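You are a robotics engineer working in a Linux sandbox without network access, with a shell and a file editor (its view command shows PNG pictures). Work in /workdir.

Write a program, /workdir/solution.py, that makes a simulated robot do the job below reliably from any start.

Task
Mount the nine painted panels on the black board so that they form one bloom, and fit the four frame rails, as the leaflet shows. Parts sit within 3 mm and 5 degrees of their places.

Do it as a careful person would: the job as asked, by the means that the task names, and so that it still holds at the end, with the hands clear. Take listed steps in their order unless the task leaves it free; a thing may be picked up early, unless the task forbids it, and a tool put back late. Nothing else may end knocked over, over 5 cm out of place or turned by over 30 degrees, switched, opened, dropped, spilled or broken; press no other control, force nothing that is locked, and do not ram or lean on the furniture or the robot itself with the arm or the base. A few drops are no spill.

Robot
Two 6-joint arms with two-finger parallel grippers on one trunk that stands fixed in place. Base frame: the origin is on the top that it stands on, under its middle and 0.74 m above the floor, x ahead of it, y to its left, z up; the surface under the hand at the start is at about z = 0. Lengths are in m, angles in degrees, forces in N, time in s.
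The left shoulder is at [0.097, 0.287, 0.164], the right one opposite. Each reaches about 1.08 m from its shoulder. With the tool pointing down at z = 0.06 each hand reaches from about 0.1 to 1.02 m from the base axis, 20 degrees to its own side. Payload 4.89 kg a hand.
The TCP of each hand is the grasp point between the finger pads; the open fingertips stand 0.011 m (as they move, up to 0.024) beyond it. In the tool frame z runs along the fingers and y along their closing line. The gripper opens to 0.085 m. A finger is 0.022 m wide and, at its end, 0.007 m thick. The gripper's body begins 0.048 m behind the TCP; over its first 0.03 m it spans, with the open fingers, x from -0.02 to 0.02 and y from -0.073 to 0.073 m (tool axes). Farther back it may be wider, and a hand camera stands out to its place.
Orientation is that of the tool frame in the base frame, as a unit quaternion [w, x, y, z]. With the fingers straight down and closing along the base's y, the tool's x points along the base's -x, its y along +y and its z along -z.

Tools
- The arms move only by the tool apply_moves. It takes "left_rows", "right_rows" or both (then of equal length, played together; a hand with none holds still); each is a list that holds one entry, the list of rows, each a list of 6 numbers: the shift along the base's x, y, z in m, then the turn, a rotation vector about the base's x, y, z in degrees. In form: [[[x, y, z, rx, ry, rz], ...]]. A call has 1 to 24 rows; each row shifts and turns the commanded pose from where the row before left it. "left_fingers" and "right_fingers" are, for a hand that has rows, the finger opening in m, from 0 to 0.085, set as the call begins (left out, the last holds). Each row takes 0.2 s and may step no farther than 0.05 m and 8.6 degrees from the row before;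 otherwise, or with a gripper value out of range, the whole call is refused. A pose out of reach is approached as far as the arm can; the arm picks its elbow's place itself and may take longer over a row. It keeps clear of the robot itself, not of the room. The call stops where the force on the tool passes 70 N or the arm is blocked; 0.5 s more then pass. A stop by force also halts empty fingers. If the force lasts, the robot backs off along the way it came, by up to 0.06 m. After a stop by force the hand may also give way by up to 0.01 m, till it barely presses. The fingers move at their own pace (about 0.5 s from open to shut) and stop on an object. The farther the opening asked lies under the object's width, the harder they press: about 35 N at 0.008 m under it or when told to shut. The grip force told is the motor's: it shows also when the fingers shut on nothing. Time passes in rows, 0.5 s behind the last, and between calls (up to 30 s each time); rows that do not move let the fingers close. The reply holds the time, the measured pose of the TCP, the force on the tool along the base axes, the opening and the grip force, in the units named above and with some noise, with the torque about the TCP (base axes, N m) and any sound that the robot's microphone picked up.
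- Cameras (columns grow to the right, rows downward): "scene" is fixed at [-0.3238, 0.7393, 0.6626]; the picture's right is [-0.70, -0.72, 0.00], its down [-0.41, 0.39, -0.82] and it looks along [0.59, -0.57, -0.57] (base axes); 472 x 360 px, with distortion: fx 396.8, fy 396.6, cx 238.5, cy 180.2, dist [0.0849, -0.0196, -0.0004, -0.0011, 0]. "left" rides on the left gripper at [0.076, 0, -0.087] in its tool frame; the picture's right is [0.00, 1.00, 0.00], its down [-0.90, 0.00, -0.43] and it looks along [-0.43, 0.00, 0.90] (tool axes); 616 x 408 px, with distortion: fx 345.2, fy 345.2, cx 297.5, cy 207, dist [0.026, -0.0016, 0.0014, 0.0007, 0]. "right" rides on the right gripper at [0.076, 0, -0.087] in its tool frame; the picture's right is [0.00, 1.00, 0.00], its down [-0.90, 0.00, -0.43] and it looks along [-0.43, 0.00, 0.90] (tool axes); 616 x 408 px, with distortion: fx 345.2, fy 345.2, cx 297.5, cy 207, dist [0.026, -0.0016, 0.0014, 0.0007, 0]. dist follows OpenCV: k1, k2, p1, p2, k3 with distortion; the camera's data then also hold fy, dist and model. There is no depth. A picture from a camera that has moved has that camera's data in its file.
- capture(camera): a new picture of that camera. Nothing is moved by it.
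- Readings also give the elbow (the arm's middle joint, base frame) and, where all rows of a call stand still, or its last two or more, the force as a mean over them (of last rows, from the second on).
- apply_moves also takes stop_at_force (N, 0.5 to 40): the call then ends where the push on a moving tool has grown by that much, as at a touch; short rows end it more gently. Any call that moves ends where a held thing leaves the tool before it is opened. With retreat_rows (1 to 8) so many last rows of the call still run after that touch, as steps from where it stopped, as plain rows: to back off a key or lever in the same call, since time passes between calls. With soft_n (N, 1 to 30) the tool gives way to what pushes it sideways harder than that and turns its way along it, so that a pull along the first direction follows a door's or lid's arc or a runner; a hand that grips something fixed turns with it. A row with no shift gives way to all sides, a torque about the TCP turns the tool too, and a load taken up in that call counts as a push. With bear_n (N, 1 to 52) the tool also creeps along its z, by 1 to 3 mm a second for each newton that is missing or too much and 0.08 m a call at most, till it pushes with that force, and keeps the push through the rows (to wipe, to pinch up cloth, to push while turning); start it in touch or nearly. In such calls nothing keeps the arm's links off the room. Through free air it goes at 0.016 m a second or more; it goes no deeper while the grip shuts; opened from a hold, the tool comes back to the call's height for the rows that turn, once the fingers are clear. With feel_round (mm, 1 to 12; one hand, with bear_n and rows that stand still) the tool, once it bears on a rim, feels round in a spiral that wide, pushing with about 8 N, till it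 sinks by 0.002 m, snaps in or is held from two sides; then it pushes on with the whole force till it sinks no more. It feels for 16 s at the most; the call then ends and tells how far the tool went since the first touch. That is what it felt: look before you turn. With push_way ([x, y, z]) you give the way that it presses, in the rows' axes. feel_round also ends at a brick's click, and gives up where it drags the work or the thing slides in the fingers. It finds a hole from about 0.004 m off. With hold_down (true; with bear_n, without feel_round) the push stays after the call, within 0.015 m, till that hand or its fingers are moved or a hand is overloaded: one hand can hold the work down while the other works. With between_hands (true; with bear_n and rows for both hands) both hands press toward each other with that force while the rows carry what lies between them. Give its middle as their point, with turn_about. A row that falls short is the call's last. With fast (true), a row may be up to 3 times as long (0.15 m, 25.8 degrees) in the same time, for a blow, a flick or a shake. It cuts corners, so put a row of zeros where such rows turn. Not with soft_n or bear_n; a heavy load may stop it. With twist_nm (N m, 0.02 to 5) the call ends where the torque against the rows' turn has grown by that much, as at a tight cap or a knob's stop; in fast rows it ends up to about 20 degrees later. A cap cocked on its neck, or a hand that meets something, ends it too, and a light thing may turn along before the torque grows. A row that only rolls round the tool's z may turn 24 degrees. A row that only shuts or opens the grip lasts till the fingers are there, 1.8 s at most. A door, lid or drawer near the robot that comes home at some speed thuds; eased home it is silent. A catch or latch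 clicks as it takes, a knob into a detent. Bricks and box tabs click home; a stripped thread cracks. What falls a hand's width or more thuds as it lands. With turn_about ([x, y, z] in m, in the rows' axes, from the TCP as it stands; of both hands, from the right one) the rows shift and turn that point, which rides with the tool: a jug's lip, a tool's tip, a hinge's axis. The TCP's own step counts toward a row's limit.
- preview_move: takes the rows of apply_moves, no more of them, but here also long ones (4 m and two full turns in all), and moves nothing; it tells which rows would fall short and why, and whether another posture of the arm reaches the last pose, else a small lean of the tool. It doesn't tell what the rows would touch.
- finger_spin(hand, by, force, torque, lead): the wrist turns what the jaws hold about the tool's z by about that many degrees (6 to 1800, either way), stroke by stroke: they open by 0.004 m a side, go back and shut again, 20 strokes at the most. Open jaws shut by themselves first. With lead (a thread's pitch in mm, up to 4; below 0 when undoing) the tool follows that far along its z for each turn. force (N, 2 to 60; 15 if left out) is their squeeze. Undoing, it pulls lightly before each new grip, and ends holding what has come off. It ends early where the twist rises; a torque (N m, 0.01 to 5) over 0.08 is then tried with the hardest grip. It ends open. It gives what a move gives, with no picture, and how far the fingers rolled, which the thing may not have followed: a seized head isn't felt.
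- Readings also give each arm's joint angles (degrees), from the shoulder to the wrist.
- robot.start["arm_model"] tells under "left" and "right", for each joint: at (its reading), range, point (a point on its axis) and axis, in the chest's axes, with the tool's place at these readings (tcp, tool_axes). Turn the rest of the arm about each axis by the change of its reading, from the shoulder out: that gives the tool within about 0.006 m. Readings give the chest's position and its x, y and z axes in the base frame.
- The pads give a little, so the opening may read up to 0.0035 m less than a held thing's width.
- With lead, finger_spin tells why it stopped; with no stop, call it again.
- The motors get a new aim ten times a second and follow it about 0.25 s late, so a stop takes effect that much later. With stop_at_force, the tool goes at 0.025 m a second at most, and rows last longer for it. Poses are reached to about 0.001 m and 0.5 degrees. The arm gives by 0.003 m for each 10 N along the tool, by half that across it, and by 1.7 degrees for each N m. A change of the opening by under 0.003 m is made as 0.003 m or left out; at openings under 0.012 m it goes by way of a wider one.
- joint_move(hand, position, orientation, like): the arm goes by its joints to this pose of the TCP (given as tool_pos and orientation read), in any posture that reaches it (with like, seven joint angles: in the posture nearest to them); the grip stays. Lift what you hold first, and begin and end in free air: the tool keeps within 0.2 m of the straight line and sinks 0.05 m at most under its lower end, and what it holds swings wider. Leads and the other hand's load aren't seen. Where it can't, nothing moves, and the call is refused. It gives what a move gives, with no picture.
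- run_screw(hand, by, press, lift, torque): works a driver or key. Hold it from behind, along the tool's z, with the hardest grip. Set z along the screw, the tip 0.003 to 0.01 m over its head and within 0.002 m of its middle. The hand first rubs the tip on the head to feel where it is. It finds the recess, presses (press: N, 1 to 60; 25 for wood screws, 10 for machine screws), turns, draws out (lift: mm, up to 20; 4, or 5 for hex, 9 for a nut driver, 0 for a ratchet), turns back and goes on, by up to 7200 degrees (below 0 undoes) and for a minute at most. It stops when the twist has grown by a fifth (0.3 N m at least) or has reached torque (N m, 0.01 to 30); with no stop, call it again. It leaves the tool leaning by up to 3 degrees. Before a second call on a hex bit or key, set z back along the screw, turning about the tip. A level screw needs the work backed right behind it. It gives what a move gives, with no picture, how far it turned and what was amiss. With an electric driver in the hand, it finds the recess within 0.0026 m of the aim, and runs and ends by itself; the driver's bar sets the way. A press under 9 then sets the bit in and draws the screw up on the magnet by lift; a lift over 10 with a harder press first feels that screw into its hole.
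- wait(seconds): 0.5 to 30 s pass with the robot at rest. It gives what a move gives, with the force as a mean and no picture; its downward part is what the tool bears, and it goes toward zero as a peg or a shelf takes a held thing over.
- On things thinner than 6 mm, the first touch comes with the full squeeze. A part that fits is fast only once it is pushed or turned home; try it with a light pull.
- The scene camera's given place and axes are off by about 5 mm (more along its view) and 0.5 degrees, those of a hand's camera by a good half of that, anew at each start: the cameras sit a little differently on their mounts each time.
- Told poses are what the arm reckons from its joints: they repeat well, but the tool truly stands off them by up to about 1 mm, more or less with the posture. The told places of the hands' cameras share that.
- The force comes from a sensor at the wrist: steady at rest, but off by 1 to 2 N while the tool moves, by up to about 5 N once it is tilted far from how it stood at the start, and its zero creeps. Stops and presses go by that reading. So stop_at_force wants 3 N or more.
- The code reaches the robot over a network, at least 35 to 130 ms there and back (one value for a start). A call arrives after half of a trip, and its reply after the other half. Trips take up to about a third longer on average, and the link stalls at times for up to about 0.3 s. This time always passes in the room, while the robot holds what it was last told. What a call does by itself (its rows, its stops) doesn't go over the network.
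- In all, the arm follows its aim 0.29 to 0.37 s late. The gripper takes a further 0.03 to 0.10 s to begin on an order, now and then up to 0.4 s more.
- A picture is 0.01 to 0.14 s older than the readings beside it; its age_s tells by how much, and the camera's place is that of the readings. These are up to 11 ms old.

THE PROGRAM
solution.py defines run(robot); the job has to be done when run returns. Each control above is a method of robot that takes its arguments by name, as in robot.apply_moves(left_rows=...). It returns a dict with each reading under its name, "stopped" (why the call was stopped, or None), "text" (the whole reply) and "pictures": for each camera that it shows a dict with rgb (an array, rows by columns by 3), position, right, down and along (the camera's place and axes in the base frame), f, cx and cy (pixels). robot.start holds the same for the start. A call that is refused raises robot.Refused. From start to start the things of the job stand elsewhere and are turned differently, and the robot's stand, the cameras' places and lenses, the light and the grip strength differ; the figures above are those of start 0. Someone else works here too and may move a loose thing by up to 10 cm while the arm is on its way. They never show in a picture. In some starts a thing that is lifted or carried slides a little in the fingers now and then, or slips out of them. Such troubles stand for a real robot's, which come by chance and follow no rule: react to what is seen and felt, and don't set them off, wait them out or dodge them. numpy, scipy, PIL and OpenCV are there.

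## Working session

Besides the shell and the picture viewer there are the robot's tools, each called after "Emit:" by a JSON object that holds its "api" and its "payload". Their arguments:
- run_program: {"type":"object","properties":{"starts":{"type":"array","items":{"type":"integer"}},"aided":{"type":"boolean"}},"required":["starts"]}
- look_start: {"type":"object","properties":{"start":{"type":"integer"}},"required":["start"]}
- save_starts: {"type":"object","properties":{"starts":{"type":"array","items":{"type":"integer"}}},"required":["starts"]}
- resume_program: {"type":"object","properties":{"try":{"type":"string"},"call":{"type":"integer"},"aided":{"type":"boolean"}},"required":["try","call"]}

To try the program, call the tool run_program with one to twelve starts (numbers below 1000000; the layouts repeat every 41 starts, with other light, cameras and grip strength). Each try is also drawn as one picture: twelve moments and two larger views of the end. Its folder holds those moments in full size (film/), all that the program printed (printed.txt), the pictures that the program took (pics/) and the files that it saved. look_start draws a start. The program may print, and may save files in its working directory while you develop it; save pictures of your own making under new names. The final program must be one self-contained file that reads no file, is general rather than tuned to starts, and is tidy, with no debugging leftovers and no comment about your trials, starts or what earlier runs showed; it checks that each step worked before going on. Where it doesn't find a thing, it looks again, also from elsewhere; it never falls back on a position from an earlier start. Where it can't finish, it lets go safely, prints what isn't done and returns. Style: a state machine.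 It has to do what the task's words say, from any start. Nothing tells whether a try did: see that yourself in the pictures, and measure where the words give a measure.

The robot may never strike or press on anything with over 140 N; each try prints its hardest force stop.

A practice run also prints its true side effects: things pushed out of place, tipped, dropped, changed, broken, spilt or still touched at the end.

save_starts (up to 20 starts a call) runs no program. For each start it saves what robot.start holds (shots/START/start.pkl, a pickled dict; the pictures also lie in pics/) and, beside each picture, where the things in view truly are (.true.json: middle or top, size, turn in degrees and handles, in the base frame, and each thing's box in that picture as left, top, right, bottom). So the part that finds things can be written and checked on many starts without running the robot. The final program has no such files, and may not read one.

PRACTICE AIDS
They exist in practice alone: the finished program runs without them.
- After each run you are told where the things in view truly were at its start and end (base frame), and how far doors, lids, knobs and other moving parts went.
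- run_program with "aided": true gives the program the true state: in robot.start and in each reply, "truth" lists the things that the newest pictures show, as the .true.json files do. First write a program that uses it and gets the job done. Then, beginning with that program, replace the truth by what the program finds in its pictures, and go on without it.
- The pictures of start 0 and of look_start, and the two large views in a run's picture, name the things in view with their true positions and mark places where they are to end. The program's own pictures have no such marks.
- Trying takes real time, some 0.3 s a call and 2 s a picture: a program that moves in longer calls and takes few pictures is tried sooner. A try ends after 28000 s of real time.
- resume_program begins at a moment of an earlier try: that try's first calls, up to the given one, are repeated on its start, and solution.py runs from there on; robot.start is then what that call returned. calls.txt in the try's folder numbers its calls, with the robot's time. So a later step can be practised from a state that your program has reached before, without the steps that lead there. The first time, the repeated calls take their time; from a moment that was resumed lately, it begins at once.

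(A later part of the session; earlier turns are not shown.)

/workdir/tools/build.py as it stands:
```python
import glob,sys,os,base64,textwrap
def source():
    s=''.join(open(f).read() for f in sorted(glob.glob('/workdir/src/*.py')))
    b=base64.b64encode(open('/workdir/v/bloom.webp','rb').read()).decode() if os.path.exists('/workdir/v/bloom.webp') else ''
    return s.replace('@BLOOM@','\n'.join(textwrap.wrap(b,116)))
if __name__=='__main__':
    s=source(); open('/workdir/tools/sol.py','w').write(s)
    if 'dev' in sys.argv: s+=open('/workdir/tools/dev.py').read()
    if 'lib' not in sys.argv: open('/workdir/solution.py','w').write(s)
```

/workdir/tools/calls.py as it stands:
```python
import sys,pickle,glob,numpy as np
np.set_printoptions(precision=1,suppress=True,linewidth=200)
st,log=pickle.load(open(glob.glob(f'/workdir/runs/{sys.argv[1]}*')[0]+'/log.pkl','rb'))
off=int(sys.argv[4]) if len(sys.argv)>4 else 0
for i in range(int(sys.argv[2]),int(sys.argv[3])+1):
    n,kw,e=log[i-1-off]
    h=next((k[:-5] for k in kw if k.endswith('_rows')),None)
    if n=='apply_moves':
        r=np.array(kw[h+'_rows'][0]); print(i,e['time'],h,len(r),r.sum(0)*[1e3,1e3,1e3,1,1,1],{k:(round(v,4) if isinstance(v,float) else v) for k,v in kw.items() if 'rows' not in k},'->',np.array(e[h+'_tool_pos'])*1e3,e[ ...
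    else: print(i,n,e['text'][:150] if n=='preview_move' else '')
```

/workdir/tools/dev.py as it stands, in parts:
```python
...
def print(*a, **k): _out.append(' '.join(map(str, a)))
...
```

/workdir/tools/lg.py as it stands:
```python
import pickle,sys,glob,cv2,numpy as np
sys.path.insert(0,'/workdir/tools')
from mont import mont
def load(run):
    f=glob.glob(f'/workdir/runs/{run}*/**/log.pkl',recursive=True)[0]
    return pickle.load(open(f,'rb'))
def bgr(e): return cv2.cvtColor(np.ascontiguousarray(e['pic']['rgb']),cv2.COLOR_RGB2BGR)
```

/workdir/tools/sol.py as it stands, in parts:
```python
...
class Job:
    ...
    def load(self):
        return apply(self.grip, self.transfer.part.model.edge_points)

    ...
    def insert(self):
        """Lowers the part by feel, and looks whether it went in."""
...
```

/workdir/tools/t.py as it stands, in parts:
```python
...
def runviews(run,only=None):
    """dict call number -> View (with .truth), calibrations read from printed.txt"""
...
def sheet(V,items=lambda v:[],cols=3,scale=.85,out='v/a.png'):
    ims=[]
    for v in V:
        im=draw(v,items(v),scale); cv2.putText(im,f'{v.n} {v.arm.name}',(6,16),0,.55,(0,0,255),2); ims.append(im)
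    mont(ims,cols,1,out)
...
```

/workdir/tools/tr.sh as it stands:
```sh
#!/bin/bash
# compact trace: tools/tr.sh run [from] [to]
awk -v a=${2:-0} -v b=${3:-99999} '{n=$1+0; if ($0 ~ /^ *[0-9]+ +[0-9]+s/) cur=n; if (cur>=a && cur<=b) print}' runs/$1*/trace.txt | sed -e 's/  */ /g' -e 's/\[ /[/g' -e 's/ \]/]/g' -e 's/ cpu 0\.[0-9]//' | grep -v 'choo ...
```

View /workdir/v/a.png

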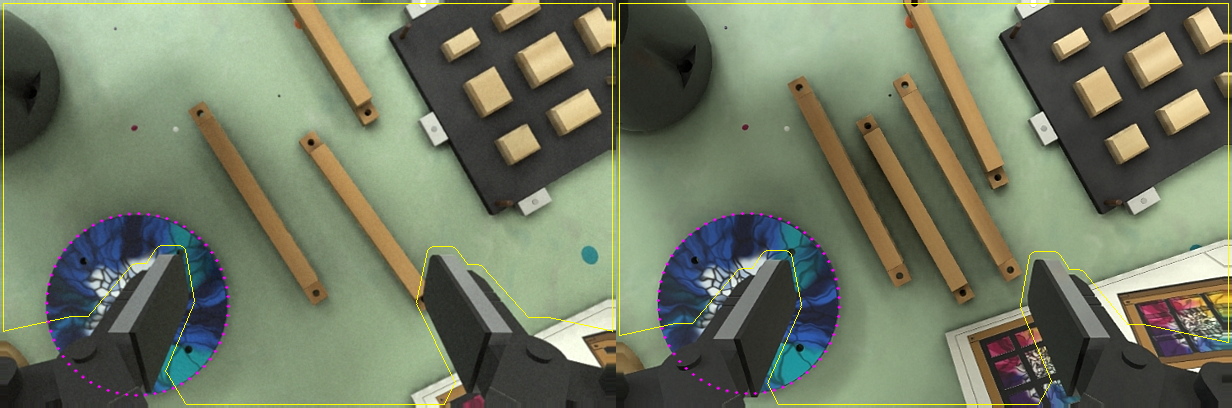

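```bash
cd /workdir && python3 - <<'E'
import pickle,numpy as np
for run in ('012_start3','012_start5'):
    st,log=pickle.load(open(f'runs/{run}/log.pkl','rb')); last=None; out=[]
    for i,(n,kw,e) in enumerate(log,1):
        if n=='capture':
            for t in e.get('truth') or []:
                if t['name']=='back board' and (t['centre'],t['yaw'])!=last: last=(t['centre'],t['yaw']); out.append((i,last))
    print(run,out[:12])
E
grep -n -B3 -A12 "above its seat" runs/012_start5/trace.txt | cut -c1-175; tools/tr.sh 012_start15 325 460 | head -60
```

```text
012_start3 [(5, ([0.332, 0.08, 0.016], -90.0)), (154, ([0.332, 0.079, 0.016], -90.0)), (332, ([0.332, 0.08, 0.016], -90.0)), (406, ([0.333, 0.08, 0.016], -90.0)), (419, ([0.332, 0.08, 0.016], -90.0)), (423, ([0.333, 0.08, 0.016], -90.0)), (426, ([0.332, 0.08, 0.016], -90.0))]
012_start5 [(5, ([0.332, 0.03, 0.016], -90.0)), (392, ([0.333, 0.03, 0.016], -90.0))]
58- 216   357s cpu 0.0 grasp>lift w 0.0327 F [0.3 0.5 0.8]
59- 221   366s cpu 0.2 align>insert slid [-0.173  0.324  0.485] [-0.1  0.   0. ] rel 0.0 F [0.5 0.2 1.1] 
60- 224   369s cpu 0.2 insert>release slid [ 0.19  -0.014 -0.198] [-0.1 -0.  -0. ] rel 0.0 F [-0.4  0.7  3.5] | off [ 0.316 -0.429 -0.626] [-0.2  0.1 -0.3] max 0.7 -0.5
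61:panel 8 is 1.8 mm beside and 2.8 mm above its seat
62- 230   375s cpu 0.2 verify>choose err [ 0.1 -0.1  0.7] -0.4 tilt 5.6/0 | off [-0.248 -1.081  0.81 ] [ 0.1  6.4 -0.2] max 1.8 2.8
63- 232   375s cpu 0.0 choose>plan panel 8 try 2
64- 232   375s cpu 0.2 plan>approach left panel 8 at [0.272 0.034 0.019] w 0.033 tilt 0 cost 0.6 open 0.055 out 0.000 rel 0.0 SEAT
65- 232   378s cpu 0.5 approach>grasp err [0.  0.2 0. ] -0.1 tilt 0.8/0 
66- 237   384s cpu 0.0 grasp>lift w 0.0327 F [1.  0.4 0.5]
67- 242   390s cpu 0.2 align>insert slid [-0.337  0.602  0.332] [ 0.1 -0.5 -0.1] rel 0.0 F [-0.1  0.6  0.6] 
68- 245   393s cpu 0.2 insert>release slid [0.156 0.033 0.009] [ 0.1  0.2 -0.2] rel 0.0 F [0.2 0.9 5.4] | off [-0.489 -0.192 -0.422] [0.  0.1 0.1] max 0.6 -0.4
69- 251   399s cpu 0.2 verify>choose err [ 1. -0. -0.] -0.0 tilt 0.0/0 | off [-0.377 -0.54   0.009] [-0.4  0.4 -0.1] max 0.8 0.3
70- 253   399s cpu 0.0 choose>plan panel 5 try 1
71- 253   399s cpu 0.3 plan>approach left panel 5 at [0.409 0.209 0.009] w 0.058 tilt 0 cost 0.6 open 0.080 out 0.000 rel 0.0055 SEAT
72- 253   407s cpu 0.5 approach>grasp err [-0.4  0.3 -0.3] 0.2 tilt 0.0/0 
73- 259   413s cpu 0.0 grasp>lift w 0.0581 F [0.4 0.1 0.9]
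 326 537s plan>approach left short rail at [0.184 -0.099 0.011] w 0.018 tilt 0 cost 1.1 open 0.040 out 0.000 rel 0.0055 SEAT
 326 542s approach>grasp err [0.2 0.2 -0.1] 0.2 tilt 0.0/0 
 331 547s grasp>lift w 0.0180 F [-0.8 -0.4 0.7]
 336 555s align>insert slid [0.228 0.013 0.187] [-0.2 -0.2 0.] rel 0.0055 F [-0.7 0.1 -0.3] 
 339 558s insert>release slid [-0.034 0.028 -0.214] [-0. -0.1 -0.] rel 0.0055 F [-0.3 -0.2 0.] | off [-0.062 -0.108 6.43] [0.1 0.1 -0.1] max 0.3 6.5
 345 563s verify>choose err [-0.2 0. -0.] -0.1 tilt 0.0/0 | off [-0.231 0.035 -0.072] [-0.1 -0.1 -0.1] max 0.3 0.0
 347 563s plan>approach right short rail at [0.379 -0.148 0.011] w 0.018 tilt 0 cost 1.1 open 0.040 out 0.000 rel 0.0055 SEAT
 347 570s approach>grasp err [0.8 0.2 -0.4] 0.1 tilt 0.0/0 
 352 575s grasp>lift w 0.0180 F [0.4 0. 0.2]
 357 582s align>insert slid [0.65 -0.062 0.207] [0.2 0. -0.1] rel 0.0055 F [0.2 0. -0.5] 
 360 585s insert>release slid [0.002 0.032 -0.352] [0.1 -0.5 -0.] rel 0.0055 F [0.5 0.5 -0.6] | off [0.227 -0.292 4.758] [-0.2 -0.3 0.] max 0.5 5.3
 366 590s verify>choose err [0.1 0. -0.] 0.0 tilt 0.0/0 | off [0.308 -0.455 -0.306] [-0.7 -0.1 -0.] max 0.7 -0.0
 368 590s plan>approach left long rail at [0.173 0.07 0.011] w 0.018 tilt 0 cost 1.0 open 0.040 out 0.000 rel 0.0055 SEAT
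 368 597s approach>grasp err [-0.4 -0. -0.3] 0.3 tilt 0.0/0 
 373 602s grasp>lift w 0.0180 F [-0.7 -0.5 0.9]
 379 613s align>insert slid [1.026 0.745 4.291] [0. -6.8 -0.1] rel 0.0 F [-0.8 0.4 2.] 
 382 617s insert>align slid [-0.087 -0.321 1.032] [-0. -6.2 0.] rel 0.0 F [-1.3 -0.1 -0.1] | off [-0.305 -0.708 5.417] [-6.1 -0.1 -0.1] max 2.5 17.6
 386 620s align>insert slid [-3.566 -0.06 -0.03] [-0.1 0.1 -0.] rel 0.0 F [-0.8 0.5 0.4] 
 389 623s insert>release slid [-0.606 0.423 2.677] [0.1 -3.9 -0.6] rel 0.0 F [-1.2 1.6 7.2] | off [1.096 -0.23 -2.202] [-3.9 0.1 0.7] max 2.6 5.6
far long rail is 2.0 mm beside and 10.7 mm above its seat
 395 629s verify>choose err [-0.1 18.2 -4.9] 0.0 tilt 2.4/7 | off [0.228 -1.447 6.021] [-2.3 -0.4 0.1] max 2.0 10.7
 397 629s plan>approach left long rail at [0.43 0.078 0.027] w 0.018 tilt 0 cost 1.8 open 0.040 out 0.000 rel 0.0 SEAT
 397 643s approach>grasp err [-0.5 12.9 -2.7] -0.3 tilt 7.1/7 
 404 649s grasp>lift w 0.0180 F [-0.4 -0.4 1.1]
 409 655s align>insert slid [-4.953 0.635 0.613] [0. 0.5 -0.2] rel 0.0 F [-1.4 0.7 3.5] 
 412 659s insert>align slid [-1.647 -0.843 -1.078] [-0.1 1.1 0.3] rel 0.0 F [-0.9 -0.1 -0.4] | off [1.029 1.282 13.979] [-0.9 0.2 -0.3] max 2.3 15.7
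 416 662s align>insert slid [-0.007 -0.321 -3.035] [-0.1 -0.3 0.3] rel 0.0055 F [-2.5 1.1 6.5] 
 419 666s insert>align slid [-0.062 -0.287 -2.112] [-0.1 1.1 0.2] rel 0.0055 F [-0.9 -0.5 0.1] | off [0.648 0.183 19.079] [-1.1 -0.1 -0.1] max 1.0 21.3
align: the left arm did not get through: out of reach
 426 674s recover>choose 
 430 674s choose>seek far long rail try 3
 430 678s cpu 2.7 seek>plan missing clock face
plan: no way to take long rail to its seat
 433 678s recover>choose 
 433 678s choose>seek near long rail try 1
 433 710s cpu 2.9 seek>plan missing clock face
 436 710s plan>approach left long rail at [0.429 0.056 0.031] w 0.018 tilt 0 cost 1.0 open 0.040 out 0.000 rel 0.0055 SEAT
 436 717s approach>grasp err [0.3 0.2 -0.8] -0.1 tilt 6.9/7 
 441 722s grasp>lift w 0.0180 F [-0.8 -0.1 1.3]
 446 730s align>insert slid [0.104 -0.176 -1.654] [-0. -2. 0.1] rel 0.0055 F [-0.6 -0.5 0.1] 
 449 732s insert>release slid [-0.074 -0.039 -0.617] [0. 0.4 0.1] rel 0.0055 F [-0.8 -0.3 0.4] | off [0.022 -0.301 6.069] [-0.5 0.3 -0.2] max 0.6 7.0
 455 738s verify>choose err [-0.3 1.1 -0.] -0.1 tilt 0.0/0 | off [-0.159 -0.543 0.163] [0.1 -0.3 -0.] max 0.6 0.4
 457 738s choose>finish near long rail try 1
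 457 743s finish>None 
Not done: far long rail
```

```bash
cd /workdir && cat > /tmp/c.py <<'E'
import sys; sys.path.insert(0,'/workdir/tools')
from t import *
V=runviews('012_start15',range(370,396))
for i,v in V.items():
    print(i,v.tool[:3,3]*1000,[(t['centre'],t['yaw'],t['tilt']) for t in v.truth if t['name']=='long frame rail'])
sheet(list(V.values())[:6],scale=.8)
E
python3 /tmp/c.py; python3 tools/calls.py 012_start15 376 391 | grep -v "wait\|capture" | cut -c1-200
```

```text
373 [172.5 101.9 107. ] [([0.173, 0.07, 0.011], -89.0, 0), ([0.31, -0.235, 0.011], 3.0, 0)]
381 [430.2 112.5  75.1] [([0.431, 0.062, 0.069], -89.0, 27), ([0.31, -0.235, 0.011], 3.0, 0)]
385 [429.2 108.1  54.7] [([0.429, 0.058, 0.032], -91.0, 7), ([0.31, -0.235, 0.011], 3.0, 0)]
388 [429.6 108.8  93.6] [([0.429, 0.058, 0.072], -91.0, 8), ([0.31, -0.235, 0.011], 3.0, 0)]
392 [430.4 108.9  53.4] [([0.43, 0.06, 0.032], -90.0, 7), ([0.31, -0.235, 0.011], 3.0, 0)]
376 602.1 left 4 [0. 0. 0. 0. 0. 0.] {'left_fingers': 0.007} -> [172.1 103.1  31. ] [0.001, 0.702, 0.713, -0.004] F [-0.7, -0.5, 0.9] T [0.02, -0.11, 0.05] w 0.018 23.5  []
377 603.5 left 4 [ 0.   0.  44.3  0.   0.   0. ] {} -> [171.8 103.5  75.2] [0.001, 0.702, 0.713, -0.004] F [-0.9, -0.3, -0.3] T [0.05, -0.14, 0.01] w 0.018 24.0  []
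378 609.0 left 24 [258.1   9.5   0.1  -0.    0.   -1.3] {} -> [430.3 112.4  75. ] [0.002, 0.708, 0.706, -0.002] F [-0.7, -0.4, 0.2] T [0.08, -0.09, 0.02] w 0.0185 24.0  []
379 609.9 left 1 [0. 0. 0. 0. 0. 0.] {} -> [430.3 112.5  75.1] [0.001, 0.708, 0.706, -0.002] F [-0.8, -0.3, 0.5] T [0.07, -0.11, 0.01] w 0.018 23.4  []
382 612.8 left 5 [ -1.   -3.6 -11.9   6.6   0.1  -0.4] {} -> [429.5 109.5  64. ] [-0.041, 0.71, 0.702, 0.039] F [-0.8, 0.4, 2.0] T [0.16, -0.06, 0.02] w 0.018 23.7  []
383 614.7 left 6 [ -0.3  -0.6 -17.3  -0.1   0.    0.1] {'stop_at_force': 14} -> [429.3 108.   54.7] [-0.04, 0.71, 0.702, 0.04] F [-0.5, -0.2, 1.2] T [-0.14, -0.11, 0.05] w 0.018 23.6 stopped in row 6 
386 617.4 left 4 [ 0.   0.  39.6  0.   0.   0. ] {} -> [429.6 108.8  93.7] [-0.039, 0.71, 0.702, 0.037] F [-1.3, -0.1, -0.1] T [0.02, -0.2, -0.01] w 0.018 23.7  []
389 620.3 left 5 [  0.1   0.3 -25.7   6.3   0.1   0.1] {} -> [429.8 109.   68. ] [-0.078, 0.705, 0.701, 0.075] F [-0.8, 0.5, 0.4] T [-0.06, -0.11, 0.01] w 0.018 23.8  []
390 622.2 left 6 [ -0.1   0.1 -16.6   0.    0.1  -0.2] {'stop_at_force': 14} -> [430.2 109.1  53.4] [-0.079, 0.705, 0.701, 0.073] F [-2.0, 2.0, 7.3] T [-0.16, -0.07, 0.17] w 0.018 23.7  []
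```

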